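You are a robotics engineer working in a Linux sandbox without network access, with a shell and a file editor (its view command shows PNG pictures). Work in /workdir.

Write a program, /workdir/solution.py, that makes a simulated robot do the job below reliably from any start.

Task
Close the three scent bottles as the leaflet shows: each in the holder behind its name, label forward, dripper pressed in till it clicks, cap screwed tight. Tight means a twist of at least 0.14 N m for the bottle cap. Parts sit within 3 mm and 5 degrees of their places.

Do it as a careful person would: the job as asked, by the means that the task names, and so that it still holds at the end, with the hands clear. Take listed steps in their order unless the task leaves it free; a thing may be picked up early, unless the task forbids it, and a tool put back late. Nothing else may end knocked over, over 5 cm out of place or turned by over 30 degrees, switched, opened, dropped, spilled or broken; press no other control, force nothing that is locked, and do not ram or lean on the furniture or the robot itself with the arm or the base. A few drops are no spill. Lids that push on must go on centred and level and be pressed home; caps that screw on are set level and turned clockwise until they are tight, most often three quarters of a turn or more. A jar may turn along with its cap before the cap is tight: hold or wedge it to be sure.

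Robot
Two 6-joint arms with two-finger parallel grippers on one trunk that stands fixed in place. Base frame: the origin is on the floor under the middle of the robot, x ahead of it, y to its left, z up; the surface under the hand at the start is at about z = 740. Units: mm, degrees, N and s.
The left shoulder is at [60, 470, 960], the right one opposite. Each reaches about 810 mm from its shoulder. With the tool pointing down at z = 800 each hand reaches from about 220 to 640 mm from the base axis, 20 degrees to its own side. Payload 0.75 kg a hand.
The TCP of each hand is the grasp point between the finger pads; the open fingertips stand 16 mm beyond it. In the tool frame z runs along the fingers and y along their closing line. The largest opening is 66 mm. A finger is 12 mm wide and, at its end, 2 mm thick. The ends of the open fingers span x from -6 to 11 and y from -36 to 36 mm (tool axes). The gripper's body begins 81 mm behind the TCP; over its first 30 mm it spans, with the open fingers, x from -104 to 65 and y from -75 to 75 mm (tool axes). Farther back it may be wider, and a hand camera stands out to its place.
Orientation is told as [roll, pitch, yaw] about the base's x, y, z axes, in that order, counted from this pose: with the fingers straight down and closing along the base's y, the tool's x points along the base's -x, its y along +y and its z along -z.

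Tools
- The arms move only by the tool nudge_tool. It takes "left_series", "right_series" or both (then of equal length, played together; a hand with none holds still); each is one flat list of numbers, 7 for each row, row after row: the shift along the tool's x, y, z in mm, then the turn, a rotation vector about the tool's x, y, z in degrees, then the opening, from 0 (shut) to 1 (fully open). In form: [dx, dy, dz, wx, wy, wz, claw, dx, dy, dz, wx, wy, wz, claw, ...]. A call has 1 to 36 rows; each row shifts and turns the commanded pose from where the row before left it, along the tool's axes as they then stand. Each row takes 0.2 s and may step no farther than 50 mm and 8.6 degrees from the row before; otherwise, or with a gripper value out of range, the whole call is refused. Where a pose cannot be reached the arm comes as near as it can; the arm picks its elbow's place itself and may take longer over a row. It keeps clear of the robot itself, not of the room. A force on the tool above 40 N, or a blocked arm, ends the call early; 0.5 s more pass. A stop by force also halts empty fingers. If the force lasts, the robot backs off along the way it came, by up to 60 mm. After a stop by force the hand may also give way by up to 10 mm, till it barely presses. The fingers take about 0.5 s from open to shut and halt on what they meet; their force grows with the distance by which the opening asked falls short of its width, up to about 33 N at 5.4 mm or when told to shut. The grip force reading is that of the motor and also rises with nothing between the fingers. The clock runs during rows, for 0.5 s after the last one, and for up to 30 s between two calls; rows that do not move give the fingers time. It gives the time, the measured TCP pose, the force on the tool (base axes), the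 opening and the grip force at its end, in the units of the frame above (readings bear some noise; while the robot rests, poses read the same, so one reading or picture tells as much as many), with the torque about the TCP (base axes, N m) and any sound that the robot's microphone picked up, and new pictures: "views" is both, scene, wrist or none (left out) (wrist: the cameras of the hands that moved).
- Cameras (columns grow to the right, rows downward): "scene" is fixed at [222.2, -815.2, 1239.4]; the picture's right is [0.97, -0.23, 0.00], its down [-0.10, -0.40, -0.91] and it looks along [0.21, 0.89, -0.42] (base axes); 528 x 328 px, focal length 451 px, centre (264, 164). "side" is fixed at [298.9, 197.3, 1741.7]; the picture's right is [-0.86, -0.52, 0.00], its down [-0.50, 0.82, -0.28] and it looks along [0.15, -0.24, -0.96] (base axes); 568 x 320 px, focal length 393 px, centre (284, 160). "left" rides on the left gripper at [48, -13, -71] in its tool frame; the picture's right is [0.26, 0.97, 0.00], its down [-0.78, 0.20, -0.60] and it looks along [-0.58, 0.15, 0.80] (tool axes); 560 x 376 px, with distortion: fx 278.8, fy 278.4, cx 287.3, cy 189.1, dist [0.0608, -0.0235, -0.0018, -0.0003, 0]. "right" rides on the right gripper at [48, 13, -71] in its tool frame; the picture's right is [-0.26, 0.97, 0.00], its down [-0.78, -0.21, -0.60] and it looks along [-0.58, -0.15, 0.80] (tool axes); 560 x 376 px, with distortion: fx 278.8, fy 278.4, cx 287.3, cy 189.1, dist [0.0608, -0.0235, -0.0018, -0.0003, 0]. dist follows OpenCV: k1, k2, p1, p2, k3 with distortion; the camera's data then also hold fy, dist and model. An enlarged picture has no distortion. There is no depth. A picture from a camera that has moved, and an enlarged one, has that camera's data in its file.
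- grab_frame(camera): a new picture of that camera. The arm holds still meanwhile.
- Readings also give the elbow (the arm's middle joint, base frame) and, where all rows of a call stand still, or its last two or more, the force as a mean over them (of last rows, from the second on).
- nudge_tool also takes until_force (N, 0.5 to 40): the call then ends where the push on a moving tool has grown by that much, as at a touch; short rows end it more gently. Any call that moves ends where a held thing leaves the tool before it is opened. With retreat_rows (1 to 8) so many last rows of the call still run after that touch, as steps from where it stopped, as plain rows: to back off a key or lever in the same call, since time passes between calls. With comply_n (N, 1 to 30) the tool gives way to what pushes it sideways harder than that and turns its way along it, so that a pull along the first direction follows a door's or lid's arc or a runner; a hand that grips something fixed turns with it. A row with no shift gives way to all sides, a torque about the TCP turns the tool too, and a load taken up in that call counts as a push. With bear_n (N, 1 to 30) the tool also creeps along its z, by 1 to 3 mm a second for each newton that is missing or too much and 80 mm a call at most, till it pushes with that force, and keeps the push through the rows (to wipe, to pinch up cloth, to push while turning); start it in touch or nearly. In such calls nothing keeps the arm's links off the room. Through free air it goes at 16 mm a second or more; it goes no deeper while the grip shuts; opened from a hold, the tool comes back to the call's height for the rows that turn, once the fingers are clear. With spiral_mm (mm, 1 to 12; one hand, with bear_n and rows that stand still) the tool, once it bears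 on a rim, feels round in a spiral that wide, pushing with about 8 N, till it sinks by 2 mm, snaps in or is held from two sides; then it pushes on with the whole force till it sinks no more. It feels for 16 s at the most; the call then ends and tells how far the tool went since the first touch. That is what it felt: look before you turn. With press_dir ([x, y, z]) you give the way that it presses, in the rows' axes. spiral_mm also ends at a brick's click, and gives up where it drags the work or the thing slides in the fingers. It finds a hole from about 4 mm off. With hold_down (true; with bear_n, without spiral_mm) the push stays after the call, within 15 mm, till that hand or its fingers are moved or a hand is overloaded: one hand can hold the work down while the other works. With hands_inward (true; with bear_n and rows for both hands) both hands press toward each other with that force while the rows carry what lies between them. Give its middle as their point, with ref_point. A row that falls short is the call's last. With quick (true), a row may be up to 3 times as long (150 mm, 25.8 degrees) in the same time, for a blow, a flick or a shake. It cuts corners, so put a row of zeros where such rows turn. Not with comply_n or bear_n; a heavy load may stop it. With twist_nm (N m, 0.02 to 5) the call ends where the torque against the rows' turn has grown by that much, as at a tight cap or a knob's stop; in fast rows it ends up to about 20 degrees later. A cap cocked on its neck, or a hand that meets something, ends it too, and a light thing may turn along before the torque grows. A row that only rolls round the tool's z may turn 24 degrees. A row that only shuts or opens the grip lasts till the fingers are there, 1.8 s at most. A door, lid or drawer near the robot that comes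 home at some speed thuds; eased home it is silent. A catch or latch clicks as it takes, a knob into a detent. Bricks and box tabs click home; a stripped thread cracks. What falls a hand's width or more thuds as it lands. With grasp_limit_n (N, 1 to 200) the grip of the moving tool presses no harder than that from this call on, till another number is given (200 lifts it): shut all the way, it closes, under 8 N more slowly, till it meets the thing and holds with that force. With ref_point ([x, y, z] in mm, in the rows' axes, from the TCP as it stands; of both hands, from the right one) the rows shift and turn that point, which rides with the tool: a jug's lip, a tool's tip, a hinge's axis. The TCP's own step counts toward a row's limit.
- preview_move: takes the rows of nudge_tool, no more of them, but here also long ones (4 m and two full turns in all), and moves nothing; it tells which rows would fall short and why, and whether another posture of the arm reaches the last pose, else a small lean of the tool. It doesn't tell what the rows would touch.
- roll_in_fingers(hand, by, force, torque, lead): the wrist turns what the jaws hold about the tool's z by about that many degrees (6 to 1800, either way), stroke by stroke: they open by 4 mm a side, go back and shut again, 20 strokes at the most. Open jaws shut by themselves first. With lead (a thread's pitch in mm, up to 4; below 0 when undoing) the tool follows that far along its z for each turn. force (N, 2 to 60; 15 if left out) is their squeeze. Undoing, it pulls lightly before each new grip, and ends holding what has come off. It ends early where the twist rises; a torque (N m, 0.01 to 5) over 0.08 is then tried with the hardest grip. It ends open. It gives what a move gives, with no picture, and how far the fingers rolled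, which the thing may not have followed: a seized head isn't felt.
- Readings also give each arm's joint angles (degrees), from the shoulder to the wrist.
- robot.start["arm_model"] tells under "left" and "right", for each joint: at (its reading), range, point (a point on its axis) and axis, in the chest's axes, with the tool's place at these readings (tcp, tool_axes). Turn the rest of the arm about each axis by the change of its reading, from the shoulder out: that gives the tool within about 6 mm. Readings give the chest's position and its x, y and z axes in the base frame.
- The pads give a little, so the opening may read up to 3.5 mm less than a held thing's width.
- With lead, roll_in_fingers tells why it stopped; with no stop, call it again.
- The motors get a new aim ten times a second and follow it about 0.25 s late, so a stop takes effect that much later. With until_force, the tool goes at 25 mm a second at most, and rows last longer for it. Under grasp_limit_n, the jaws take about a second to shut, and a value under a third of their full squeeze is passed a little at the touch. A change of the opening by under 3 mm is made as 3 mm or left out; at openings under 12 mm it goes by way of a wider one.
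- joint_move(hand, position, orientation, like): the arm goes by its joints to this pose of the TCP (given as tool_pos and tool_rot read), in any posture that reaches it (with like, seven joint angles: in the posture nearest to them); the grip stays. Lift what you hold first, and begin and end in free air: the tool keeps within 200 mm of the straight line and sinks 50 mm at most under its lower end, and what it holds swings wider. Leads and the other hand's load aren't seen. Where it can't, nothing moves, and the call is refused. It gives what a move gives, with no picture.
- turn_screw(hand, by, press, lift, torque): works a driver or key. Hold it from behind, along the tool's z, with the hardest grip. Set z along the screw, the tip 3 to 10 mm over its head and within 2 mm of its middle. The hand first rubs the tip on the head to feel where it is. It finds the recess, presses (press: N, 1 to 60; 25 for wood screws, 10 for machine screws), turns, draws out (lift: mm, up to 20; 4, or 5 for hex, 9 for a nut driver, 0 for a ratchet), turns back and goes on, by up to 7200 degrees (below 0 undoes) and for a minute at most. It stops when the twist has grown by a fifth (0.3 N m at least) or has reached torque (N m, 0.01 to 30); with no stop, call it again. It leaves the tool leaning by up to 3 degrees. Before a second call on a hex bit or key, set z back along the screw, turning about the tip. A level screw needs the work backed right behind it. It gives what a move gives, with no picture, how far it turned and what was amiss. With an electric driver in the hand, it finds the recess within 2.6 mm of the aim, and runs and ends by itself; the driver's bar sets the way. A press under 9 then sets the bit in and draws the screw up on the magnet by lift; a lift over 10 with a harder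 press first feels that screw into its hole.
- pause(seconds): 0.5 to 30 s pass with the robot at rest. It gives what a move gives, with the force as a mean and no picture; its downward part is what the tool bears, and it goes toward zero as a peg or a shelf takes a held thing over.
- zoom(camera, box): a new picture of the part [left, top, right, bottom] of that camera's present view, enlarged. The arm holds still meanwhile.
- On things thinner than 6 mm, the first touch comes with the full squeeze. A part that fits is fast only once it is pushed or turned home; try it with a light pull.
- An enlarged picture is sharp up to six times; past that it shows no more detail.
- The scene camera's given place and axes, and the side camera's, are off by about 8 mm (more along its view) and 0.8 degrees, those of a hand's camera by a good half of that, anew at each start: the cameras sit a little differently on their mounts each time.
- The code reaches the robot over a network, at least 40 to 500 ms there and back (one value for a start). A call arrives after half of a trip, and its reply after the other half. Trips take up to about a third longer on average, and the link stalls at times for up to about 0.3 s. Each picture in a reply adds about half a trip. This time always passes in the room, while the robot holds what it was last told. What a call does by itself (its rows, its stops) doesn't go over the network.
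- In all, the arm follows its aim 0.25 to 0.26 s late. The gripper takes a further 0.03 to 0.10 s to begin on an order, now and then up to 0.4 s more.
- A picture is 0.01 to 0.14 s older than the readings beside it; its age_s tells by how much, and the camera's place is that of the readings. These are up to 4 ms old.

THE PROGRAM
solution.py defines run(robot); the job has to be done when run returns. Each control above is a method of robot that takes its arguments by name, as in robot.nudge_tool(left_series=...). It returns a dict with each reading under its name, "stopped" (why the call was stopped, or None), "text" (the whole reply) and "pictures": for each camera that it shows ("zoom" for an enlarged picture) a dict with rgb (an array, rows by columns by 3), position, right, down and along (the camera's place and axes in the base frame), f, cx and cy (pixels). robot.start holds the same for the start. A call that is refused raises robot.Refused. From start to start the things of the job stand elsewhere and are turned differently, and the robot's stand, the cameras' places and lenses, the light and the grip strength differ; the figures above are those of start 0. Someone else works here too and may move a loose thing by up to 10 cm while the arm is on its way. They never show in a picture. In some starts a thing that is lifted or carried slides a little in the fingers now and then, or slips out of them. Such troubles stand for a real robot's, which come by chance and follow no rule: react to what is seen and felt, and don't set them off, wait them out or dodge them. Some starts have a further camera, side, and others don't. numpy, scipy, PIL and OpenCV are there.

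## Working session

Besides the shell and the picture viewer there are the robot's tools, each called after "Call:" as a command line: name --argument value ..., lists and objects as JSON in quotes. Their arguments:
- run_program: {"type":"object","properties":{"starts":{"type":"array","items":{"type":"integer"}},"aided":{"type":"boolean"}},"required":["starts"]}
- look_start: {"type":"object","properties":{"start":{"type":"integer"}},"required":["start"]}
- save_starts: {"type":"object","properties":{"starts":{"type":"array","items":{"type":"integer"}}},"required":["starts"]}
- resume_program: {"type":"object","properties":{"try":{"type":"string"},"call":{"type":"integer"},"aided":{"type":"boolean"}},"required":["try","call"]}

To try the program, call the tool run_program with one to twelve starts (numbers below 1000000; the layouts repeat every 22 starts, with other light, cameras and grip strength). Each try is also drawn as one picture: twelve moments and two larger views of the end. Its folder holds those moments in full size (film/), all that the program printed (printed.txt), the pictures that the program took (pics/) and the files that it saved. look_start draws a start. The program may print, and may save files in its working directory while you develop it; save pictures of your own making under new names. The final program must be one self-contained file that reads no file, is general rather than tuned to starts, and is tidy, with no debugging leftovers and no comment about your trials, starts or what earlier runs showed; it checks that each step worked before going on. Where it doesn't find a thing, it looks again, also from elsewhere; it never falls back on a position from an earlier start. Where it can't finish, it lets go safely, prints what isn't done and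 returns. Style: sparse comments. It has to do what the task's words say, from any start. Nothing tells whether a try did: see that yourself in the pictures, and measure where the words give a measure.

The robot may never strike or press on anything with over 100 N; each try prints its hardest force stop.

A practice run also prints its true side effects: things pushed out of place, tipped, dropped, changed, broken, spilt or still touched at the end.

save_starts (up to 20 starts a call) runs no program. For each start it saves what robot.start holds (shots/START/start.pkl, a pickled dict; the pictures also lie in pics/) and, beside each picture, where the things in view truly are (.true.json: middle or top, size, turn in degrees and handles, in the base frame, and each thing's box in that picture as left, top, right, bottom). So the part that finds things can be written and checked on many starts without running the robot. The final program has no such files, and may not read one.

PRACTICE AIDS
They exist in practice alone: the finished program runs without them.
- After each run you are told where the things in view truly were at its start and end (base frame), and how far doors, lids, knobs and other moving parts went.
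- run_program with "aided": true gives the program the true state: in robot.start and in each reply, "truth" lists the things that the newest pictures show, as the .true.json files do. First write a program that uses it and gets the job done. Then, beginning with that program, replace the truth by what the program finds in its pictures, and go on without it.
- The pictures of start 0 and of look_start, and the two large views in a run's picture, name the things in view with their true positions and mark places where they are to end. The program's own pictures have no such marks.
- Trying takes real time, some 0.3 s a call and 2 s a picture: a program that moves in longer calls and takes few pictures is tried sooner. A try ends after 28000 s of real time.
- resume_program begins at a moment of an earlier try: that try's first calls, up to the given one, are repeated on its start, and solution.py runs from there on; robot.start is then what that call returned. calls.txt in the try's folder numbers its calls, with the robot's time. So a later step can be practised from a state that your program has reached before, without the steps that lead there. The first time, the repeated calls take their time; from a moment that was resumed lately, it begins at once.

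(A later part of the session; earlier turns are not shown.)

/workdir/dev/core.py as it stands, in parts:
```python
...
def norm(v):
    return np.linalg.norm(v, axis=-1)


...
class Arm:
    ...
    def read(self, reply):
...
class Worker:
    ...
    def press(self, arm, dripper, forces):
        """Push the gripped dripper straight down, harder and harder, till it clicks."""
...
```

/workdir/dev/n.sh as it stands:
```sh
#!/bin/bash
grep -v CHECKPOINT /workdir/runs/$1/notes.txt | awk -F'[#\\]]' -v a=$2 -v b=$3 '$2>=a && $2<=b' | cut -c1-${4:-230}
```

Call:
run_program --starts '[66,67,68,69,70,71,72,73,74,75,76,77]' --aided true

```text
start 66: the program ran to its end; ended at 1596 s after 1262 calls; force stops 0; side effects: none; picture: runs/021_start66/film.png
truly, at the start (base frame, mm): spearmint scent bottle middle [539.0, 193.0, 788.0], turned -77.0 degrees; eucalyptus scent bottle middle [631.0, 71.0, 788.0], turned -12.0 degrees; rosemary scent bottle middle [351.0, 125.0, 788.0], turned -63.0 degrees; dripper middle [405.0, -26.0, 752.0], turned -77.0 degrees; bottle cap middle [388.0, -213.0, 755.0], turned 76.0 degrees; dripper middle [344.0, -68.0, 752.0], turned 115.0 degrees; bottle cap middle [554.0, -212.0, 755.0], turned 72.0 degrees; dripper middle [489.0, -237.0, 752.0], turned 102.0 degrees; bottle cap middle [507.0, -283.0, 755.0], turned 104.0 degrees; square tube middle [618.0, -330.0, 790.0], turned -87.0 degrees; foot cup middle [448.0, -410.0, 752.0], turned -86.0 degrees; pattern screen middle [543.0, -395.0, 750.0], turned -96.0 degrees; notched rail middle [423.0, 355.0, 750.0], turned -90.0 degrees; notched rail middle [475.0, 355.0, 750.0], turned -90.0 degrees; guide lid middle [448.0, -640.0, 748.0], turned -95.0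 degrees; column mold leaflet middle [832.0, -530.0, 873.0], turned -90.0 degrees
truly, at the end (base frame, mm): spearmint scent bottle middle [538.0, 41.0, 796.0], turned -90.0 degrees; eucalyptus scent bottle middle [538.0, -30.0, 796.0], turned -92.0 degrees; rosemary scent bottle middle [538.0, -102.0, 796.0], turned -91.0 degrees; dripper middle [538.0, -30.0, 844.0], turned -18.0 degrees; bottle cap middle [538.0, -30.0, 844.0], turned 28.0 degrees; dripper middle [538.0, 41.0, 844.0], turned 99.0 degrees; bottle cap middle [538.0, -102.0, 844.0], turned 17.0 degrees; dripper middle [538.0, -102.0, 844.0], turned 155.0 degrees; bottle cap middle [538.0, 41.0, 844.0], turned -171.0 degrees; notched rail middle [423.0, 355.0, 750.0], turned -90.0 degrees; light slat middle [448.0, 478.0, 749.0], turned 0.0 degrees; foot cup middle [448.0, -410.0, 752.0], turned -86.0 degrees; light slat middle [448.0, 526.0, 749.0], turned 0.0 degrees; notched rail middle [475.0, 355.0, 750.0], turned -90.0 degrees; dark slat middle [448.0, 574.0, 749.0], turned 0.0 degrees; pattern screen middle [543.0, -395.0, 750.0], turned -96.0 degrees
{'bottle': [], 'dripper': [], 'cap': []}
end [1596.3, 1262]

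start 67: the program ran to its end; ended at 1889 s after 1342 calls; force stops 0; side effects: none; picture: runs/021_start67/film.png
truly, at the start (base frame, mm): spearmint scent bottle middle [544.0, 81.0, 788.0], turned -74.0 degrees; eucalyptus scent bottle middle [617.0, 36.0, 788.0], turned -96.0 degrees; rosemary scent bottle middle [396.0, -74.0, 788.0], turned -65.0 degrees; dripper middle [422.0, -140.0, 752.0], turned 75.0 degrees; bottle cap middle [382.0, -209.0, 755.0], turned 73.0 degrees; dripper middle [433.0, -219.0, 752.0], turned 75.0 degrees; bottle cap middle [476.0, -274.0, 755.0], turned -91.0 degrees; dripper middle [404.0, -329.0, 752.0], turned 77.0 degrees; bottle cap middle [553.0, -373.0, 755.0], turned 124.0 degrees; foot cup middle [448.0, -510.0, 752.0], turned -86.0 degrees; pattern screen middle [543.0, -495.0, 750.0], turned -96.0 degrees; square tube middle [618.0, -430.0, 790.0], turned -87.0 degrees; notched rail middle [423.0, 255.0, 750.0], turned -90.0 degrees; notched rail middle [475.0, 255.0, 750.0], turned -90.0 degrees; guide lid middle [448.0, -740.0, 748.0], turned -95.0 degrees; light slat middle [448.0, 378.0, 749.0], turned 0.0 degrees
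truly, at the end (base frame, mm): spearmint scent bottle middle [538.0, -58.0, 796.0], turned -92.0 degrees; eucalyptus scent bottle middle [538.0, -130.0, 796.0], turned -92.0 degrees; rosemary scent bottle middle [538.0, -202.0, 796.0], turned -92.0 degrees; dripper middle [538.0, -58.0, 844.0], turned 124.0 degrees; bottle cap middle [538.0, -130.0, 844.0], turned 39.0 degrees; dripper middle [538.0, -130.0, 844.0], turned 89.0 degrees; bottle cap middle [538.0, -202.0, 844.0], turned -179.0 degrees; dripper middle [538.0, -202.0, 844.0], turned -15.0 degrees; bottle cap middle [538.0, -58.0, 844.0], turned -127.0 degrees; light slat middle [448.0, 426.0, 749.0], turned 0.0 degrees; light slat middle [448.0, 378.0, 749.0], turned 0.0 degrees; dark slat middle [448.0, 474.0, 749.0], turned 0.0 degrees; foot cup middle [448.0, -510.0, 752.0], turned -86.0 degrees; notched rail middle [423.0, 255.0, 750.0], turned -90.0 degrees; notched rail middle [475.0, 255.0, 750.0], turned -90.0 degrees; pattern screen middle [543.0, -495.0, 750.0], turned -96.0 degrees
[478s #349] TROUBLE a dripper is not where it was
{'bottle': [], 'dripper': [], 'cap': []}
end [1888.6, 1342]

start 68: the program ran to its end; ended at 2128 s after 1263 calls; force stops 0; side effects: none; picture: runs/021_start68/film.png
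truly, at the start (base frame, mm): spearmint scent bottle middle [511.0, 173.0, 788.0], turned -116.0 degrees; eucalyptus scent bottle middle [610.0, 182.0, 788.0], turned -42.0 degrees; rosemary scent bottle middle [345.0, 64.0, 788.0], turned -99.0 degrees; dripper middle [388.0, -30.0, 752.0], turned 106.0 degrees; bottle cap middle [461.0, -263.0, 755.0], turned 77.0 degrees; dripper middle [441.0, -68.0, 752.0], turned 16.0 degrees; bottle cap middle [537.0, -215.0, 755.0], turned 94.0 degrees; dripper middle [439.0, -208.0, 752.0], turned -171.0 degrees; bottle cap middle [609.0, -241.0, 755.0], turned 75.0 degrees; foot cup middle [448.0, -410.0, 752.0], turned -86.0 degrees; square tube middle [618.0, -330.0, 790.0], turned -87.0 degrees; pattern screen middle [543.0, -395.0, 750.0], turned -96.0 degrees; notched rail middle [423.0, 355.0, 750.0], turned -90.0 degrees; notched rail middle [475.0, 355.0, 750.0], turned -90.0 degrees; guide lid middle [448.0, -640.0, 748.0], turned -95.0 degrees
truly, at the end (base frame, mm): spearmint scent bottle middle [538.0, 42.0, 796.0], turned -91.0 degrees; eucalyptus scent bottle middle [538.0, -30.0, 796.0], turned -91.0 degrees; rosemary scent bottle middle [538.0, -102.0, 796.0], turned -90.0 degrees; dripper middle [538.0, 42.0, 844.0], turned 169.0 degrees; bottle cap middle [538.0, -30.0, 844.0], turned 41.0 degrees; dripper middle [538.0, -30.0, 844.0], turned 75.0 degrees; bottle cap middle [538.0, -102.0, 844.0], turned 114.0 degrees; dripper middle [538.0, -102.0, 844.0], turned -111.0 degrees; bottle cap middle [538.0, 42.0, 844.0], turned 146.0 degrees; notched rail middle [423.0, 355.0, 750.0], turned -90.0 degrees; foot cup middle [448.0, -410.0, 752.0], turned -86.0 degrees; light slat middle [448.0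, 478.0, 749.0], turned 0.0 degrees; notched rail middle [475.0, 355.0, 750.0], turned -90.0 degrees; light slat middle [448.0, 526.0, 749.0], turned 0.0 degrees; dark slat middle [448.0, 574.0, 749.0], turned 0.0 degrees; pattern screen middle [543.0, -395.0, 750.0], turned -96.0 degrees
{'bottle': [], 'dripper': [], 'cap': []}
end [2127.5, 1263]

start 69: the program ran to its end; ended at 1461 s after 1144 calls; force stops 0; side effects: none; picture: runs/021_start69/film.png
truly, at the start (base frame, mm): spearmint scent bottle middle [429.0, 78.0, 788.0], turned -62.0 degrees; eucalyptus scent bottle middle [600.0, 175.0, 788.0], turned -12.0 degrees; rosemary scent bottle middle [494.0, 169.0, 788.0], turned -116.0 degrees; dripper middle [383.0, -17.0, 752.0], turned 106.0 degrees; bottle cap middle [571.0, -266.0, 755.0], turned 86.0 degrees; dripper middle [428.0, -104.0, 752.0], turned 116.0 degrees; bottle cap middle [524.0, -257.0, 755.0], turned 87.0 degrees; dripper middle [420.0, -163.0, 752.0], turned 53.0 degrees; bottle cap middle [598.0, -187.0, 755.0], turned 122.0 degrees; foot cup middle [448.0, -410.0, 752.0], turned -86.0 degrees; square tube middle [618.0, -330.0, 790.0], turned -87.0 degrees; pattern screen middle [543.0, -395.0, 750.0], turned -96.0 degrees
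truly, at the end (base frame, mm): spearmint scent bottle middle [538.0, 42.0, 796.0], turned -91.0 degrees; eucalyptus scent bottle middle [538.0, -30.0, 796.0], turned -92.0 degrees; rosemary scent bottle middle [538.0, -102.0, 796.0], turned -92.0 degrees; dripper middle [538.0, 42.0, 844.0], turned 151.0 degrees; bottle cap middle [538.0, -102.0, 844.0], turned 125.0 degrees; dripper middle [538.0, -102.0, 844.0], turned 66.0 degrees; bottle cap middle [538.0, 42.0, 844.0], turned 179.0 degrees; dripper middle [538.0, -30.0, 844.0], turned 16.0 degrees; bottle cap middle [538.0, -30.0, 844.0], turned 111.0 degrees; notched rail middle [423.0, 355.0, 750.0], turned -90.0 degrees; foot cup middle [448.0, -410.0, 752.0], turned -86.0 degrees; light slat middle [448.0, 478.0, 749.0], turned 0.0 degrees; notched rail middle [475.0, 355.0, 750.0], turned -90.0 degrees; light slat middle [448.0, 526.0, 749.0], turned 0.0 degrees; dark slat middle [448.0, 574.0, 749.0], turned 0.0 degrees; pattern screen middle [543.0, -395.0, 750.0], turned -96.0 degrees
[427s #372] TROUBLE a dripper is not where it was
{'bottle': [], 'dripper': [], 'cap': []}
end [1460.7, 1144]

start 70: the program ran to its end; ended at 1576 s after 1177 calls; force stops 0; side effects: none; picture: runs/021_start70/film.png
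truly, at the start (base frame, mm): spearmint scent bottle middle [528.0, 110.0, 788.0], turned 165.0 degrees; eucalyptus scent bottle middle [621.0, 31.0, 788.0], turned -61.0 degrees; rosemary scent bottle middle [396.0, 48.0, 788.0], turned 132.0 degrees; dripper middle [413.0, -63.0, 752.0], turned 113.0 degrees; bottle cap middle [613.0, -206.0, 755.0], turned 108.0 degrees; dripper middle [447.0, -150.0, 752.0], turned 115.0 degrees; bottle cap middle [540.0, -321.0, 755.0], turned 92.0 degrees; dripper middle [404.0, -152.0, 752.0], turned 73.0 degrees; bottle cap middle [601.0, -307.0, 755.0], turned 80.0 degrees; foot cup middle [448.0, -460.0, 752.0], turned -86.0 degrees; square tube middle [618.0, -380.0, 790.0], turned -87.0 degrees; pattern screen middle [543.0, -445.0, 750.0], turned -96.0 degrees; notched rail middle [423.0, 305.0, 750.0], turned -90.0 degrees; notched rail middle [475.0, 305.0, 750.0], turned -90.0 degrees; guide lid middle [448.0, -690.0, 748.0], turned -95.0 degrees
truly, at the end (base frame, mm): spearmint scent bottle middle [538.0, -8.0, 796.0], turned -91.0 degrees; eucalyptus scent bottle middle [538.0, -80.0, 796.0], turned -92.0 degrees; rosemary scent bottle middle [538.0, -152.0, 796.0], turned -92.0 degrees; dripper middle [538.0, -8.0, 844.0], turned 61.0 degrees; bottle cap middle [538.0, -8.0, 844.0], turned 104.0 degrees; dripper middle [538.0, -80.0, 844.0], turned -172.0 degrees; bottle cap middle [538.0, -80.0, 844.0], turned -180.0 degrees; dripper middle [538.0, -152.0, 844.0], turned 75.0 degrees; bottle cap middle [538.0, -152.0, 844.0], turned 147.0 degrees; light slat middle [448.0, 428.0, 749.0], turned 0.0 degrees; light slat middle [448.0, 476.0, 749.0], turned 0.0 degrees; foot cup middle [448.0, -460.0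, 752.0], turned -86.0 degrees; notched rail middle [423.0, 305.0, 750.0], turned -90.0 degrees; dark slat middle [448.0, 524.0, 749.0], turned 0.0 degrees; notched rail middle [475.0, 305.0, 750.0], turned -90.0 degrees; pattern screen middle [543.0, -445.0, 750.0], turned -96.0 degrees
{'bottle': [], 'dripper': [], 'cap': []}
end [1576.2, 1177]

start 71: the program ran to its end; ended at 1779 s after 1297 calls; force stops 0; side effects: none; picture: runs/021_start71/film.png
truly, at the start (base frame, mm): spearmint scent bottle middle [424.0, 8.0, 788.0], turned -71.0 degrees; eucalyptus scent bottle middle [557.0, 208.0, 788.0], turned 138.0 degrees; rosemary scent bottle middle [438.0, 82.0, 788.0], turned -116.0 degrees; dripper middle [405.0, -77.0, 752.0], turned -70.0 degrees; bottle cap middle [468.0, -279.0, 755.0], turned 138.0 degrees; dripper middle [455.0, -137.0, 752.0], turned 109.0 degrees; bottle cap middle [518.0, -223.0, 755.0], turned 95.0 degrees; dripper middle [348.0, -122.0, 752.0], turned -144.0 degrees; bottle cap middle [586.0, -191.0, 755.0], turned 110.0 degrees; foot cup middle [448.0, -410.0, 752.0], turned -86.0 degrees; square tube middle [618.0, -330.0, 790.0], turned -87.0 degrees; pattern screen middle [543.0, -395.0, 750.0], turned -96.0 degrees
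truly, at the end (base frame, mm): spearmint scent bottle middle [538.0, 42.0, 796.0], turned -91.0 degrees; eucalyptus scent bottle middle [538.0, -29.0, 796.0], turned -90.0 degrees; rosemary scent bottle middle [538.0, -102.0, 796.0], turned -91.0 degrees; dripper middle [538.0, 42.0, 844.0], turned -65.0 degrees; bottle cap middle [538.0, -29.0, 844.0], turned 111.0 degrees; dripper middle [538.0, -102.0, 844.0], turned 128.0 degrees; bottle cap middle [538.0, 42.0, 844.0], turned 64.0 degrees; dripper middle [538.0, -29.0, 844.0], turned 168.0 degrees; bottle cap middle [538.0, -102.0, 844.0], turned 77.0 degrees; foot cup middle [448.0, -410.0, 752.0], turned -86.0 degrees; notched rail middle [423.0, 355.0, 750.0], turned -90.0 degrees; light slat middle [448.0, 478.0, 749.0], turned 0.0 degrees; light slat middle [448.0, 526.0, 749.0], turned 0.0 degrees; notched rail middle [475.0, 355.0, 750.0], turned -90.0 degrees; dark slat middle [448.0, 574.0, 749.0], turned 0.0 degrees; pattern screen middle [543.0, -395.0, 750.0], turned -96.0 degrees
{'bottle': [], 'dripper': [], 'cap': []}
end [1779.1, 1297]

start 72: the program ran to its end; ended at 1881 s after 1121 calls; force stops 0; side effects: none; picture: runs/021_start72/film.png
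truly, at the start (base frame, mm): spearmint scent bottle middle [528.0, 146.0, 788.0], turned -41.0 degrees; eucalyptus scent bottle middle [626.0, 152.0, 788.0], turned -9.0 degrees; rosemary scent bottle middle [439.0, 49.0, 788.0], turned -107.0 degrees; dripper middle [437.0, -69.0, 752.0], turned 91.0 degrees; bottle cap middle [479.0, -250.0, 755.0], turned 120.0 degrees; dripper middle [368.0, -87.0, 752.0], turned -165.0 degrees; bottle cap middle [559.0, -211.0, 755.0], turned 64.0 degrees; dripper middle [301.0, -138.0, 752.0], turned 100.0 degrees; bottle cap middle [614.0, -165.0, 755.0], turned 104.0 degrees; foot cup middle [448.0, -410.0, 752.0], turned -86.0 degrees; square tube middle [618.0, -330.0, 790.0], turned -87.0 degrees; pattern screen middle [543.0, -395.0, 750.0], turned -96.0 degrees; notched rail middle [423.0, 355.0, 750.0], turned -90.0 degrees; notched rail middle [475.0, 355.0, 750.0], turned -90.0 degrees; guide lid middle [448.0, -640.0, 748.0], turned -95.0 degrees
truly, at the end (base frame, mm): spearmint scent bottle middle [539.0, 41.0, 796.0], turned -90.0 degrees; eucalyptus scent bottle middle [538.0, -30.0, 796.0], turned -92.0 degrees; rosemary scent bottle middle [538.0, -102.0, 796.0], turned -92.0 degrees; dripper middle [538.0, -30.0, 844.0], turned 155.0 degrees; bottle cap middle [539.0, 41.0, 844.0], turned -156.0 degrees; dripper middle [539.0, 41.0, 844.0], turned -118.0 degrees; bottle cap middle [538.0, -102.0, 844.0], turned 81.0 degrees; dripper middle [538.0, -102.0, 844.0], turned 19.0 degrees; bottle cap middle [538.0, -30.0, 844.0], turned 102.0 degrees; foot cup middle [448.0, -410.0, 752.0], turned -86.0 degrees; notched rail middle [423.0, 355.0, 750.0], turned -90.0 degrees; light slat middle [448.0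, 478.0, 749.0], turned 0.0 degrees; notched rail middle [475.0, 355.0, 750.0], turned -90.0 degrees; light slat middle [448.0, 526.0, 749.0], turned 0.0 degrees; dark slat middle [448.0, 574.0, 749.0], turned 0.0 degrees; pattern screen middle [543.0, -395.0, 750.0], turned -96.0 degrees
{'bottle': [], 'dripper': [], 'cap': []}
end [1881.2, 1121]

start 73: the program ran to its end; ended at 1738 s after 1240 calls; force stops 0; side effects: none; picture: runs/021_start73/film.png
truly, at the start (base frame, mm): spearmint scent bottle middle [535.0, 184.0, 788.0], turned -87.0 degrees; eucalyptus scent bottle middle [629.0, 118.0, 788.0], turned 122.0 degrees; rosemary scent bottle middle [444.0, 172.0, 788.0], turned -51.0 degrees; dripper middle [450.0, -47.0, 752.0], turned 75.0 degrees; bottle cap middle [362.0, -141.0, 755.0], turned 82.0 degrees; dripper middle [410.0, -123.0, 752.0], turned 116.0 degrees; bottle cap middle [614.0, -137.0, 755.0], turned 123.0 degrees; dripper middle [456.0, -209.0, 752.0], turned -20.0 degrees; bottle cap middle [558.0, -220.0, 755.0], turned -145.0 degrees; square tube middle [618.0, -330.0, 790.0], turned -87.0 degrees; foot cup middle [448.0, -410.0, 752.0], turned -86.0 degrees; notched rail middle [423.0, 355.0, 750.0], turned -90.0 degrees; notched rail middle [475.0, 355.0, 750.0], turned -90.0 degrees; scent bottle leaflet middle [789.0, -50.0, 873.0], turned -88.0 degrees
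truly, at the end (base frame, mm): spearmint scent bottle middle [538.0, 42.0, 796.0], turned -92.0 degrees; eucalyptus scent bottle middle [538.0, -30.0, 796.0], turned -92.0 degrees; rosemary scent bottle middle [538.0, -102.0, 796.0], turned -92.0 degrees; dripper middle [538.0, 42.0, 844.0], turned 46.0 degrees; bottle cap middle [538.0, 42.0, 844.0], turned 115.0 degrees; dripper middle [538.0, -102.0, 844.0], turned 139.0 degrees; bottle cap middle [538.0, -30.0, 844.0], turned 111.0 degrees; dripper middle [538.0, -30.0, 844.0], turned 53.0 degrees; bottle cap middle [538.0, -102.0, 844.0], turned -121.0 degrees; foot cup middle [448.0, -410.0, 752.0], turned -86.0 degrees; notched rail middle [423.0, 355.0, 750.0], turned -90.0 degrees; light slat middle [448.0, 478.0, 749.0], turned 0.0 degrees; light slat middle [448.0, 526.0, 749.0], turned 0.0 degrees; notched rail middle [475.0, 355.0, 750.0], turned -90.0 degrees; dark slat middle [448.0, 574.0, 749.0], turned 0.0 degrees; pattern screen middle [543.0, -395.0, 750.0], turned -96.0 degrees
{'bottle': [], 'dripper': [], 'cap': []}
end [1737.7, 1240]

start 74: the program ran to its end; ended at 2024 s after 1198 calls; force stops 0; side effects: none; picture: runs/021_start74/film.png
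truly, at the start (base frame, mm): spearmint scent bottle middle [523.0, 61.0, 788.0], turned -46.0 degrees; eucalyptus scent bottle middle [640.0, 21.0, 788.0], turned 10.0 degrees; rosemary scent bottle middle [372.0, 48.0, 788.0], turned -102.0 degrees; dripper middle [387.0, -166.0, 752.0], turned 58.0 degrees; bottle cap middle [493.0, -337.0, 755.0], turned 98.0 degrees; dripper middle [379.0, -220.0, 752.0], turned 110.0 degrees; bottle cap middle [558.0, -333.0, 755.0], turned 44.0 degrees; dripper middle [445.0, -346.0, 752.0], turned 118.0 degrees; bottle cap middle [625.0, -300.0, 755.0], turned -6.0 degrees; notched rail middle [423.0, 255.0, 750.0], turned -90.0 degrees; notched rail middle [475.0, 255.0, 750.0], turned -90.0 degrees; square tube middle [618.0, -430.0, 790.0], turned -87.0 degrees; foot cup middle [448.0, -510.0, 752.0], turned -86.0 degrees; pattern screen middle [543.0, -495.0, 750.0], turned -96.0 degrees; light slat middle [448.0, 378.0, 749.0], turned 0.0 degrees
truly, at the end (base frame, mm): spearmint scent bottle middle [538.0, -58.0, 796.0], turned -90.0 degrees; eucalyptus scent bottle middle [538.0, -130.0, 796.0], turned -91.0 degrees; rosemary scent bottle middle [538.0, -202.0, 796.0], turned -92.0 degrees; dripper middle [538.0, -202.0, 844.0], turned -49.0 degrees; bottle cap middle [538.0, -130.0, 844.0], turned 144.0 degrees; dripper middle [538.0, -130.0, 844.0], turned 10.0 degrees; bottle cap middle [538.0, -202.0, 844.0], turned 102.0 degrees; dripper middle [538.0, -58.0, 844.0], turned -152.0 degrees; bottle cap middle [538.0, -58.0, 844.0], turned 57.0 degrees; light slat middle [448.0, 426.0, 749.0], turned 0.0 degrees; light slat middle [448.0, 378.0, 749.0], turned 0.0 degrees; dark slat middle [448.0, 474.0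, 749.0], turned 0.0 degrees; foot cup middle [448.0, -510.0, 752.0], turned -86.0 degrees; notched rail middle [423.0, 255.0, 750.0], turned -90.0 degrees; notched rail middle [475.0, 255.0, 750.0], turned -90.0 degrees; pattern screen middle [543.0, -495.0, 750.0], turned -96.0 degrees
{'bottle': [], 'dripper': [], 'cap': []}
end [2023.9, 1198]

start 75: the program ran to its end; ended at 1545 s after 1217 calls; force stops 0; side effects: none; picture: runs/021_start75/film.png
truly, at the start (base frame, mm): spearmint scent bottle middle [531.0, 175.0, 788.0], turned -78.0 degrees; eucalyptus scent bottle middle [601.0, 162.0, 788.0], turned 126.0 degrees; rosemary scent bottle middle [464.0, 204.0, 788.0], turned -80.0 degrees; dripper middle [390.0, -79.0, 752.0], turned 100.0 degrees; bottle cap middle [346.0, -184.0, 755.0], turned -80.0 degrees; dripper middle [457.0, -154.0, 752.0], turned 106.0 degrees; bottle cap middle [532.0, -211.0, 755.0], turned 98.0 degrees; dripper middle [429.0, -236.0, 752.0], turned 27.0 degrees; bottle cap middle [540.0, -275.0, 755.0], turned 121.0 degrees; foot cup middle [448.0, -410.0, 752.0], turned -86.0 degrees; square tube middle [618.0, -330.0, 790.0], turned -87.0 degrees; pattern screen middle [543.0, -395.0, 750.0], turned -96.0 degrees; notched rail middle [423.0, 355.0, 750.0], turned -90.0 degrees
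truly, at the end (base frame, mm): spearmint scent bottle middle [538.0, 42.0, 796.0], turned -91.0 degrees; eucalyptus scent bottle middle [538.0, -30.0, 796.0], turned -91.0 degrees; rosemary scent bottle middle [538.0, -102.0, 796.0], turned -91.0 degrees; dripper middle [538.0, 42.0, 844.0], turned 98.0 degrees; bottle cap middle [538.0, -30.0, 844.0], turned -13.0 degrees; dripper middle [538.0, -30.0, 844.0], turned 154.0 degrees; bottle cap middle [538.0, -102.0, 844.0], turned 51.0 degrees; dripper middle [538.0, -102.0, 844.0], turned 85.0 degrees; bottle cap middle [538.0, 42.0, 844.0], turned -149.0 degrees; notched rail middle [423.0, 355.0, 750.0], turned -90.0 degrees; light slat middle [448.0, 478.0, 749.0], turned 0.0 degrees; foot cup middle [448.0, -410.0, 752.0], turned -86.0 degrees; notched rail middle [475.0, 355.0, 750.0], turned -90.0 degrees; light slat middle [448.0, 526.0, 749.0], turned 0.0 degrees; dark slat middle [448.0, 574.0, 749.0], turned 0.0 degrees; pattern screen middle [543.0, -395.0, 750.0], turned -96.0 degrees
{'bottle': [], 'dripper': [], 'cap': []}
end [1544.8, 1217]

start 76: the program ran to its end; ended at 1540 s after 1239 calls; force stops 0; side effects: none; picture: runs/021_start76/film.png
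truly, at the start (base frame, mm): spearmint scent bottle middle [417.0, 75.0, 788.0], turned -85.0 degrees; eucalyptus scent bottle middle [526.0, 157.0, 788.0], turned 11.0 degrees; rosemary scent bottle middle [345.0, 24.0, 788.0], turned -66.0 degrees; dripper middle [438.0, -47.0, 752.0], turned 89.0 degrees; bottle cap middle [452.0, -256.0, 755.0], turned 58.0 degrees; dripper middle [357.0, -63.0, 752.0], turned 103.0 degrees; bottle cap middle [548.0, -239.0, 755.0], turned 78.0 degrees; dripper middle [404.0, -124.0, 752.0], turned 106.0 degrees; bottle cap middle [616.0, -193.0, 755.0], turned 105.0 degrees; foot cup middle [448.0, -410.0, 752.0], turned -86.0 degrees; square tube middle [618.0, -330.0, 790.0], turned -87.0 degrees; pattern screen middle [543.0, -395.0, 750.0], turned -96.0 degrees; notched rail middle [423.0, 355.0, 750.0], turned -90.0 degrees; notched rail middle [475.0, 355.0, 750.0], turned -90.0 degrees; guide lid middle [448.0, -640.0, 748.0], turned -95.0 degrees
truly, at the end (base frame, mm): spearmint scent bottle middle [538.0, 42.0, 796.0], turned -92.0 degrees; eucalyptus scent bottle middle [538.0, -30.0, 796.0], turned -91.0 degrees; rosemary scent bottle middle [538.0, -102.0, 796.0], turned -92.0 degrees; dripper middle [538.0, -30.0, 844.0], turned 148.0 degrees; bottle cap middle [538.0, 42.0, 844.0], turned 151.0 degrees; dripper middle [538.0, 42.0, 844.0], turned 155.0 degrees; bottle cap middle [538.0, -102.0, 844.0], turned 137.0 degrees; dripper middle [538.0, -102.0, 844.0], turned 149.0 degrees; bottle cap middle [538.0, -30.0, 844.0], turned 163.0 degrees; notched rail middle [423.0, 355.0, 750.0], turned -90.0 degrees; foot cup middle [448.0, -410.0, 752.0], turned -86.0 degrees; light slat middle [448.0, 478.0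, 749.0], turned 0.0 degrees; notched rail middle [475.0, 355.0, 750.0], turned -90.0 degrees; light slat middle [448.0, 526.0, 749.0], turned 0.0 degrees; dark slat middle [448.0, 574.0, 749.0], turned 0.0 degrees; pattern screen middle [543.0, -395.0, 750.0], turned -96.0 degrees
{'bottle': [], 'dripper': [], 'cap': []}
end [1539.7, 1239]

start 77: the program ran to its end; ended at 1659 s after 1156 calls; force stops 0; side effects: none; picture: runs/021_start77/film.png
truly, at the start (base frame, mm): spearmint scent bottle middle [513.0, 164.0, 788.0], turned -94.0 degrees; eucalyptus scent bottle middle [587.0, 150.0, 788.0], turned -94.0 degrees; rosemary scent bottle middle [385.0, 65.0, 788.0], turned -116.0 degrees; dripper middle [402.0, -7.0, 752.0], turned 109.0 degrees; bottle cap middle [496.0, -208.0, 755.0], turned 104.0 degrees; dripper middle [411.0, -137.0, 752.0], turned 73.0 degrees; bottle cap middle [632.0, -138.0, 755.0], turned 65.0 degrees; dripper middle [427.0, -232.0, 752.0], turned -58.0 degrees; bottle cap middle [547.0, -271.0, 755.0], turned 12.0 degrees; notched rail middle [423.0, 355.0, 750.0], turned -90.0 degrees; notched rail middle [475.0, 355.0, 750.0], turned -90.0 degrees; foot cup middle [448.0, -410.0, 752.0], turned -86.0 degrees; square tube middle [618.0, -330.0, 790.0], turned -87.0 degrees
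truly, at the end (base frame, mm): spearmint scent bottle middle [538.0, 42.0, 796.0], turned -92.0 degrees; eucalyptus scent bottle middle [538.0, -30.0, 796.0], turned -91.0 degrees; rosemary scent bottle middle [538.0, -102.0, 796.0], turned -92.0 degrees; dripper middle [538.0, 42.0, 844.0], turned 176.0 degrees; bottle cap middle [538.0, -102.0, 844.0], turned 21.0 degrees; dripper middle [538.0, -30.0, 844.0], turned 32.0 degrees; bottle cap middle [538.0, 42.0, 844.0], turned 41.0 degrees; dripper middle [538.0, -102.0, 844.0], turned -14.0 degrees; bottle cap middle [538.0, -30.0, 844.0], turned 94.0 degrees; foot cup middle [448.0, -410.0, 752.0], turned -86.0 degrees; notched rail middle [423.0, 355.0, 750.0], turned -90.0 degrees; light slat middle [448.0, 478.0, 749.0], turned 0.0 degrees; light slat middle [448.0, 526.0, 749.0], turned 0.0 degrees; notched rail middle [475.0, 355.0, 750.0], turned -90.0 degrees; dark slat middle [448.0, 574.0, 749.0], turned 0.0 degrees; pattern screen middle [543.0, -395.0, 750.0], turned -96.0 degrees
{'bottle': [], 'dripper': [], 'cap': []}
end [1659.4, 1156]
```

```bash
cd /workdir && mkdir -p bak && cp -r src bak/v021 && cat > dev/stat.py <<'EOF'
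import sys,glob,re,numpy as np
for run in sorted(glob.glob(f'/workdir/runs/{sys.argv[1]}_start*')):
    L=open(run+'/notes.txt').read().split('\n');ev=[];prev=''
    tight=[];press=[]
    for i,l in enumerate(L):
        m=re.match(r'\[(\d+)s #(\d+)\] +(\S+)(.*)',l)
        if not m: continue
        n,k,r=m[2],m[3],m[4]
        if k=='grip':
            s=np.array(re.search(r'slid \[(.*?)\]',r)[1].split(),float);mt=float(re.search(r'slid \[.*?\] (\S+)',r)[1])
            if prev=='grip' and np.linalg.norm(s)>2 or mt<0.68: ev.append(f'#{n} slid {r.split()[0]} {s.round(1)} m{mt}')
            prev='grip'
        if k=='look': prev='look'
        if k=='inserted':
            g=float(r.split()[1])
            if g>3.4: ev.append(f'#{n} {r.strip()}')
        if k=='TEXT' and 'heard: snap' not in r: ev.append(f'#{n} '+r[12:90])
        if k in('TROUBLE','astride','unsettled','joint_move'): ev.append(f'#{n} {k}{r[:50]}')
        if k=='press' and r.endswith('True'): press.append(r.split()[0])
        if k=='stroke' and float(r.split()[1])>0.17: tight.append(f'{float(r.split()[0]):.1f}:{r.split()[1]}')
    print(run[-7:],'moves',sum(' MOVE ' in l for l in L),'press',*press,'tight',*tight);print('    ','; '.join(ev))
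EOF
python3 dev/stat.py 021
```

```text
start66 moves 10 press 6 15 9 tight 82.2:0.39 82.0:0.3 82.1:0.26 82.0:0.35 82.0:0.37 82.2:0.28 82.0:0.33
     #561 cap 15.13 False; #606 cap 14.55 False; #634 cap 15.66 False
start67 moves 11 press 6 6 6 tight 83.8:0.26 82.9:0.48 82.8:0.45 83.5:0.22 82.4:0.26 82.3:0.4 82.3:0.41 81.7:0.39 82.2:0.53
     #349 TROUBLE a dripper is not where it was; #403 unsettled [-1.17 -1.65 -2.46] [-0.02  0.11 -0.27]; #590 cap 14.61 False; #616 cap 8.42 False; #633 cap 14.55 False; #1113 cap 13.94 False
start68 moves 9 press 12 6 12 tight 82.3:0.39 82.2:0.5 82.1:0.35 81.9:0.65 82.3:0.27 82.1:0.5
     #305 unsettled [-2.05 -2.9  -2.35] [-0.    0.18 -0.09]; #424 ["left hand out of reach, approached as far as the arm can: row 1 (row 1: the ; #452 unsettled [-0.79 -2.43 -1.61] [-0.42  0.02  0.26]; #516 cap 14.75 False; #543 cap 15.45 False; #569 cap 15.0 False; #599 cap 15.13 False; #619 cap 15.63 False
start69 moves 11 press 6 12 9 tight 83.6:0.19 82.8:0.42 82.7:0.37 82.2:0.34 82.0:0.45 82.7:0.37 82.2:0.42
     #361 ["right hand out of reach, approached as far as the arm can: row 1 (row 1: the; #372 TROUBLE a dripper is not where it was; #972 ["right hand out of reach, approached as far as the arm can: row 1 (row 1: the
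start70 moves 11 press 6 15 9 tight 82.2:0.35 82.1:0.39 83.9:0.2 83.2:0.62 83.0:0.4 82.0:0.29 81.8:0.34
     #410 dripper 3.55 False
start71 moves 10 press 12 6 6 tight 82.6:0.34 82.2:0.49 82.3:0.27 82.0:0.39 82.6:0.18 82.2:0.36 82.1:0.55
     #350 ["right hand out of reach, approached as far as the arm can: row 1 (row 1: the; #417 ["left hand out of reach, approached as far as the arm can: row 1 (row 1: the ; #536 cap 13.69 False; #556 cap 8.29 False; #575 cap 14.23 False; #854 cap 13.93 False
start72 moves 9 press 15 9 6 tight 82.1:0.53 81.9:0.44 82.1:0.52 82.0:0.52 82.2:0.39 82.1:0.43
     #389 ["left hand out of reach, approached as far as the arm can: row 1 (row 1: the ; #716 cap 7.01 False
start73 moves 11 press 18 15 15 tight 82.9:0.6 82.5:0.34 82.3:0.31 82.2:0.51 82.3:0.52 82.1:0.52
     #408 ["right hand out of reach, approached as far as the arm can: row 1 (row 1: the; #470 ["right hand out of reach, approached as far as the arm can: row 1 (row 1: the; #518 astride 0.01 12.0; #523 ["right hand out of reach, approached as far as the arm can: row 1 (row 1: the; #617 astride 0.39 12.0
start74 moves 10 press 6 12 12 tight 83.9:0.26 83.0:0.26 83.0:0.27 83.0:0.31 82.5:0.43 82.0:0.45 83.3:0.18 82.5:0.33 82.4:0.38
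     #373 ["right hand out of reach, approached as far as the arm can: row 1 (row 1: the; #420 ["right hand out of reach, approached as far as the arm can: row 1 (row 1: the; #531 cap 8.01 False
start75 moves 11 press 6 9 tight 82.3:0.28 82.2:0.45 82.1:0.33 81.9:0.33 82.4:0.26 82.2:0.3 82.2:0.63
     
start76 moves 9 press 6 18 6 tight 83.8:0.21 82.9:0.26 82.8:0.32 82.9:0.34 82.1:0.41 81.9:0.4 82.2:0.47 82.0:0.46
     #351 unsettled [-1.12  0.39 -1.7 ] [0.1  0.18 0.28]; #419 unsettled [0.19 0.9  1.35] [ 0.31 -0.28  0.2 ]; #435 unsettled [ 0.51 -1.27 -1.33] [ 0.11  0.09 -0.11]
start77 moves 9 press 9 6 9 tight 82.4:0.51 82.2:0.32 82.2:0.4 81.9:0.36 82.5:0.39 82.2:0.39
     #325 ["right hand out of reach, approached as far as the arm can: row 1 (row 1: the; #458 ["right hand out of reach, approached as far as the arm can: row 1 (row 1: the; #1058 unsettled [ 0.88 -1.03  5.76] [-0.06 -0.38  0.01]
```

```bash
cd /workdir && dev/n.sh 021_start68 490 660 330 | grep -v "settled" | head -60
```

```text
[801s #491] look cap [ 539.9  -214.91  741.42] yaw 0.00 lean [0. 0.] moved [ 0.46 -0.15  0.33] 0.93 136
[806s #494] look cap [ 539.14 -215.51  741.61] yaw 0.00 lean [0. 0.] moved [-0.77 -0.6   0.19] 0.96 120
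[818s #503] grip cap [ 540.74 -215.37  742.21] yaw 0.11 lean [-1.31 -0.22] slid [ 1.23 -0.03  0.23] 0.91 79 28.9 33.1
[822s #506] grip cap [ 541.49 -214.9   762.36] yaw 0.01 lean [-1.23 -0.29] slid [ 0.22  0.1  -0.22] 0.96 78 28.9 33.1
[831s #509] grip cap [ 538.29 -102.17  860.91] yaw 19.86 lean [1.01 0.64] slid [-0.26 -0.21  0.17] 0.97 77 28.9 32.7
[831s #509]   under it [ 539.49 -101.41  746.83] [ 0.68  0.19 -0.19] 1.0 48
[836s #512] lower 1.2,0.8,25.3/4 0.7,-0.0,23.8/4 0.0,-0.4,21.7/3 0.2,0.6,18.2/5
[838s #514] grip cap [ 539.04 -102.22  853.14] yaw 19.64 lean [0.87 0.48] slid [-0.05 -0.05  0.01] 0.97 77 28.9 33.0
[838s #514]   under it [ 539.48 -101.43  746.99] [-0.01 -0.02  0.16] 1.0 48
[841s #516] lower 0.4,0.8,17.3/4 -0.2,0.2,14.9/5 -0.8,-0.4,14.8/9
[841s #516] inserted cap 14.75 False
[844s #519] grip cap [ 539.92 -101.48  852.67] yaw 19.97 lean [0.32 0.29] slid [-0.12 -0.03 -0.01] 1.0 77 28.9 33.1
[844s #519]   under it [ 540.1  -100.89  746.73] [ 0.62  0.54 -0.26] 1.0 47
[874s #543] lower 0.2,0.6,17.1/-2 0.8,0.5,17.0/-2 0.4,-0.2,16.4/1 0.9,0.3,16.0/2 0.8,0.2,15.5/2 0.7,0.2,15.4/2 0.5,0.2,15.4/1 0.3,0.6,15.5/2 -0.4,-0.1,15.3/0 -0.4,-0.3,15.2/2 -0.9,-1.0,15.6/3 -0.9,-0.8,15.3/2 -1.9,-0.9,15.5/2 -0.5,0.2,15.5/2 -0.2,0.2,15.5/3 -0.0,0.1,15.5/2 -0.8,-0.6,15.3/5 -0.4,0.2,15.4/4 0.6,-0.1,15.5/4 0.7,-0.
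[874s #543] inserted cap 15.45 False
[877s #546] grip cap [ 539.87 -100.39  852.48] yaw 20.18 lean [0.22 0.05] slid [-0.06 -0.04  0.03] 1.0 77 28.9 33.5
[877s #546]   under it [ 540.09 -100.95  746.96] [-0.01 -0.05  0.23] 1.0 48
[906s #569] lower 1.5,-0.6,16.7/-1 0.3,0.2,16.9/-1 -0.8,0.0,16.2/-1 -1.0,-0.1,16.3/1 -0.2,0.6,16.2/-1 -1.0,-0.1,16.7/1 -0.9,-0.9,16.4/2 -0.5,-0.5,15.1/4 -0.5,-0.5,15.1/4 -0.5,-0.6,15.1/4 -0.1,-0.6,15.2/3 -0.1,-0.6,15.2/2 -0.1,-0.6,15.1/2 -0.4,-0.5,15.1/6 -0.1,-0.2,15.1/6 -0.0,0.0,15.1/8 -0.0,0.1,15.1/8 1.6,0.2,15.2/4 0.5,-0.1,14
[906s #569] inserted cap 15.0 False
[909s #572] grip cap [ 540.56 -100.83  855.76] yaw 20.19 lean [0.59 0.28] slid [-0.22 -0.14  0.06] 0.97 78 28.9 32.8
[909s #572]   under it [ 540.14 -101.02  746.77] [ 0.05 -0.07 -0.2 ] 1.0 47
[944s #599] lower -1.7,-0.2,20.2/-5 -2.5,-0.9,21.1/-2 0.0,-0.2,17.8/-2 0.1,-0.1,15.3/-0 0.4,-0.5,14.9/-2 0.8,-0.4,14.8/1 0.7,-0.2,14.8/-1 0.5,0.0,14.9/-2 0.2,1.4,16.2/-1 0.0,0.3,17.3/-1 0.0,-0.0,17.5/0 0.0,-0.6,16.3/2 -0.9,-1.5,16.6/2 -2.2,-2.0,15.3/4 -2.1,-1.8,15.3/2 -0.4,0.4,15.8/3 -0.5,0.1,15.8/4 -0.6,-1.0,15.4/6 -0.5,-0.7,15
[944s #599] inserted cap 15.13 False
[947s #602] grip cap [ 539.57 -100.54  854.97] yaw 20.01 lean [0.1  0.08] slid [-0.    0.02 -0.02] 0.94 78 28.9 32.9
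[947s #602]   under it [ 539.81 -101.29  746.5 ] [-0.33 -0.27 -0.27] 1.0 47
[969s #619] lower 0.2,0.6,19.7/-6 -0.2,0.0,21.0/-2 -0.7,-1.0,21.8/-1 -2.3,-3.2,22.8/2 -0.3,-0.4,17.8/1 0.3,-0.3,15.5/3 0.5,-0.1,15.4/4 0.5,0.6,15.5/1 0.8,0.3,15.4/2 0.6,0.2,15.4/3 0.4,0.2,15.4/2 -0.9,0.0,15.8/3 -1.1,-0.0,15.8/4 -1.3,-0.4,15.6/3 0.2,-0.3,15.6/1 0.2,-0.4,15.4/3 -0.3,-0.3,15.4/4 -1.5,-0.7,15.6/9
[969s #619] inserted cap 15.63 False
[972s #622] grip cap [ 540.15 -100.45  854.44] yaw 20.32 lean [0.47 0.26] slid [-0.1  -0.03 -0.04] 0.94 78 28.9 33.2
[972s #622]   under it [ 540.32 -101.27  746.43] [ 0.51  0.02 -0.07] 1.0 46
[1018s #658] lower 0.2,-2.1,19.2/-6 -1.7,-1.9,20.8/-1 -0.7,-0.5,17.1/-1 -0.3,0.8,15.5/-1 -0.1,1.1,15.5/-2 -0.6,0.7,15.7/-2 0.6,1.2,15.8/-3 0.6,0.6,16.5/-1 0.8,-0.7,16.8/2 -0.3,-1.6,17.3/1 -1.0,-0.2,17.4/2 -1.3,-0.7,17.2/2 -1.2,-1.4,15.1/5 0.3,-1.0,15.1/2 -0.4,-1.0,15.1/3 0.0,-0.8,15.2/2 0.9,0.5,14.8/2 1.7,1.4,14.3/-0 2.1,2.0,14.
[1018s #658] inserted cap 2.42 False
[1020s #660] strokes 2.68 right 25.0 75.0 75
```

```bash
cd /workdir && grep "stroke" runs/021_start74/notes.txt | cut -c1-170 | head -36
```

```text
[907s #561] strokes 2.52 right 25.0 85.0 90
[945s #583] stroke 90.23 0.03 10 4 3 6 6 9 28.6 32.8 [-0.92 -0.44 -0.48]
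[969s #595] stroke 89.25 0.05 0 6 1 8 7 12 28.2 32.6 [-0.81 -0.81 -0.11]
[993s #607] stroke 88.41 0.03 8 6 3 6 7 10 28.6 32.5 [-0.39 -0.15 -0.2 ]
[1017s #619] stroke 87.46 0.05 8 3 5 -2 10 14 28.2 33.2 [-1.17 -0.51 -0.1 ]
[1042s #631] stroke 86.69 0.01 5 5 2 5 6 10 28.6 32.8 [-0.94 -0.85 -0.18]
[1069s #646] stroke 85.62 0.03 9 3 3 5 10 13 28.1 33.5 [-0.97  0.34 -0.08]
[1104s #663] stroke 84.83 0.06 10 10 9 3 0 2 5 5 12 13 11 28.6 32.9 [-1.21 -0.28  0.26]
[1142s #682] stroke 83.89 0.26 15 7 9 3 4 2 6 1 17 24 28 34 36 28.2 32.8 [-0.66  0.65 -0.04]
[1157s #690] stroke 83.01 0.26 32 34 27.7 33.2 [-1.59 -1.47  0.43]
[1170s #698] stroke 83.02 0.27 22 35 27.9 30.8 [-1.99 -2.21 -0.22]
[1183s #706] stroke 82.97 0.31 20 39 27.9 33.2 [-1.6  -2.09  0.05]
[1254s #750] strokes 2.4 right 15.0 75.0 90
[1286s #769] stroke 89.47 0.02 3 2 5 4 7 7 27.9 32.1 [-0.08 -1.47 -0.21]
[1310s #781] stroke 88.47 0.05 7 7 2 3 4 12 28.4 32.0 [-0.33  0.13  0.26]
[1335s #793] stroke 87.65 0.02 3 0 -2 5 5 9 27.9 32.9 [-0.1  -0.91 -0.04]
[1359s #805] stroke 86.82 0.04 8 1 3 4 6 11 28.7 33.3 [-0.49  0.66 -0.31]
[1382s #817] stroke 85.93 0.02 6 6 2 7 6 9 27.7 32.9 [ 0.29 -0.88 -0.23]
[1417s #834] stroke 84.94 0.04 3 3 8 3 4 2 5 5 9 4 11 28.7 33.2 [-0.27  1.31 -0.33]
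[1451s #851] stroke 84.22 0.03 9 6 4 3 2 0 3 5 6 7 9 27.5 33.0 [ 0.52 -0.29 -0.15]
[1488s #869] stroke 83.37 0.16 4 2 5 1 1 1 6 6 8 16 20 23 28.7 33.0 [ 0.39  0.53 -0.25]
[1514s #884] stroke 82.45 0.43 28 26 48 27.9 32.3 [-0.38  0.71 -0.12]
[1538s #901] stroke 82.05 0.45 28 51 27.5 33.5 [-0.34  0.68 -0.3 ]
[1632s #963] strokes 4.12 right 30.0 85.0 90
[1675s #990] stroke 88.57 0.05 11 7 -1 7 12 14 28.4 32.9 [-1.46 -0.74 -1.25]
[1705s #1007] stroke 88.53 0.03 12 6 2 5 12 12 28.6 33.0 [-2.64  0.93 -2.55]
[1734s #1023] stroke 87.23 0.03 9 3 2 5 13 15 28.2 32.7 [-1.4   1.23 -0.13]
[1761s #1038] stroke 86.13 0.03 8 7 1 8 10 10 28.6 32.8 [-1.07  0.68 -0.2 ]
[1798s #1057] stroke 85.25 0.04 7 10 11 3 0 3 9 12 13 13 12 28.2 32.8 [-0.76  0.81  0.01]
[1835s #1077] stroke 84.83 0.04 11 12 10 6 0 -2 8 6 9 12 15 28.6 32.6 [-0.05  1.13 -0.15]
[1881s #1104] stroke 84.14 0.05 13 9 8 7 3 4 4 9 14 13 15 28.6 32.9 [-0.08  0.56 -0.54]
[1927s #1130] stroke 83.33 0.18 16 11 13 5 4 2 6 11 9 24 29 30 27.9 32.9 [ 0.55  0.51 -0.36]
[1964s #1154] stroke 82.52 0.33 34 34 40 28.7 33.0 [ 0.83  0.59 -0.74]
[1999s #1182] stroke 82.43 0.38 48 28.7 33.0 [ 0.32  1.81 -0.56]
```

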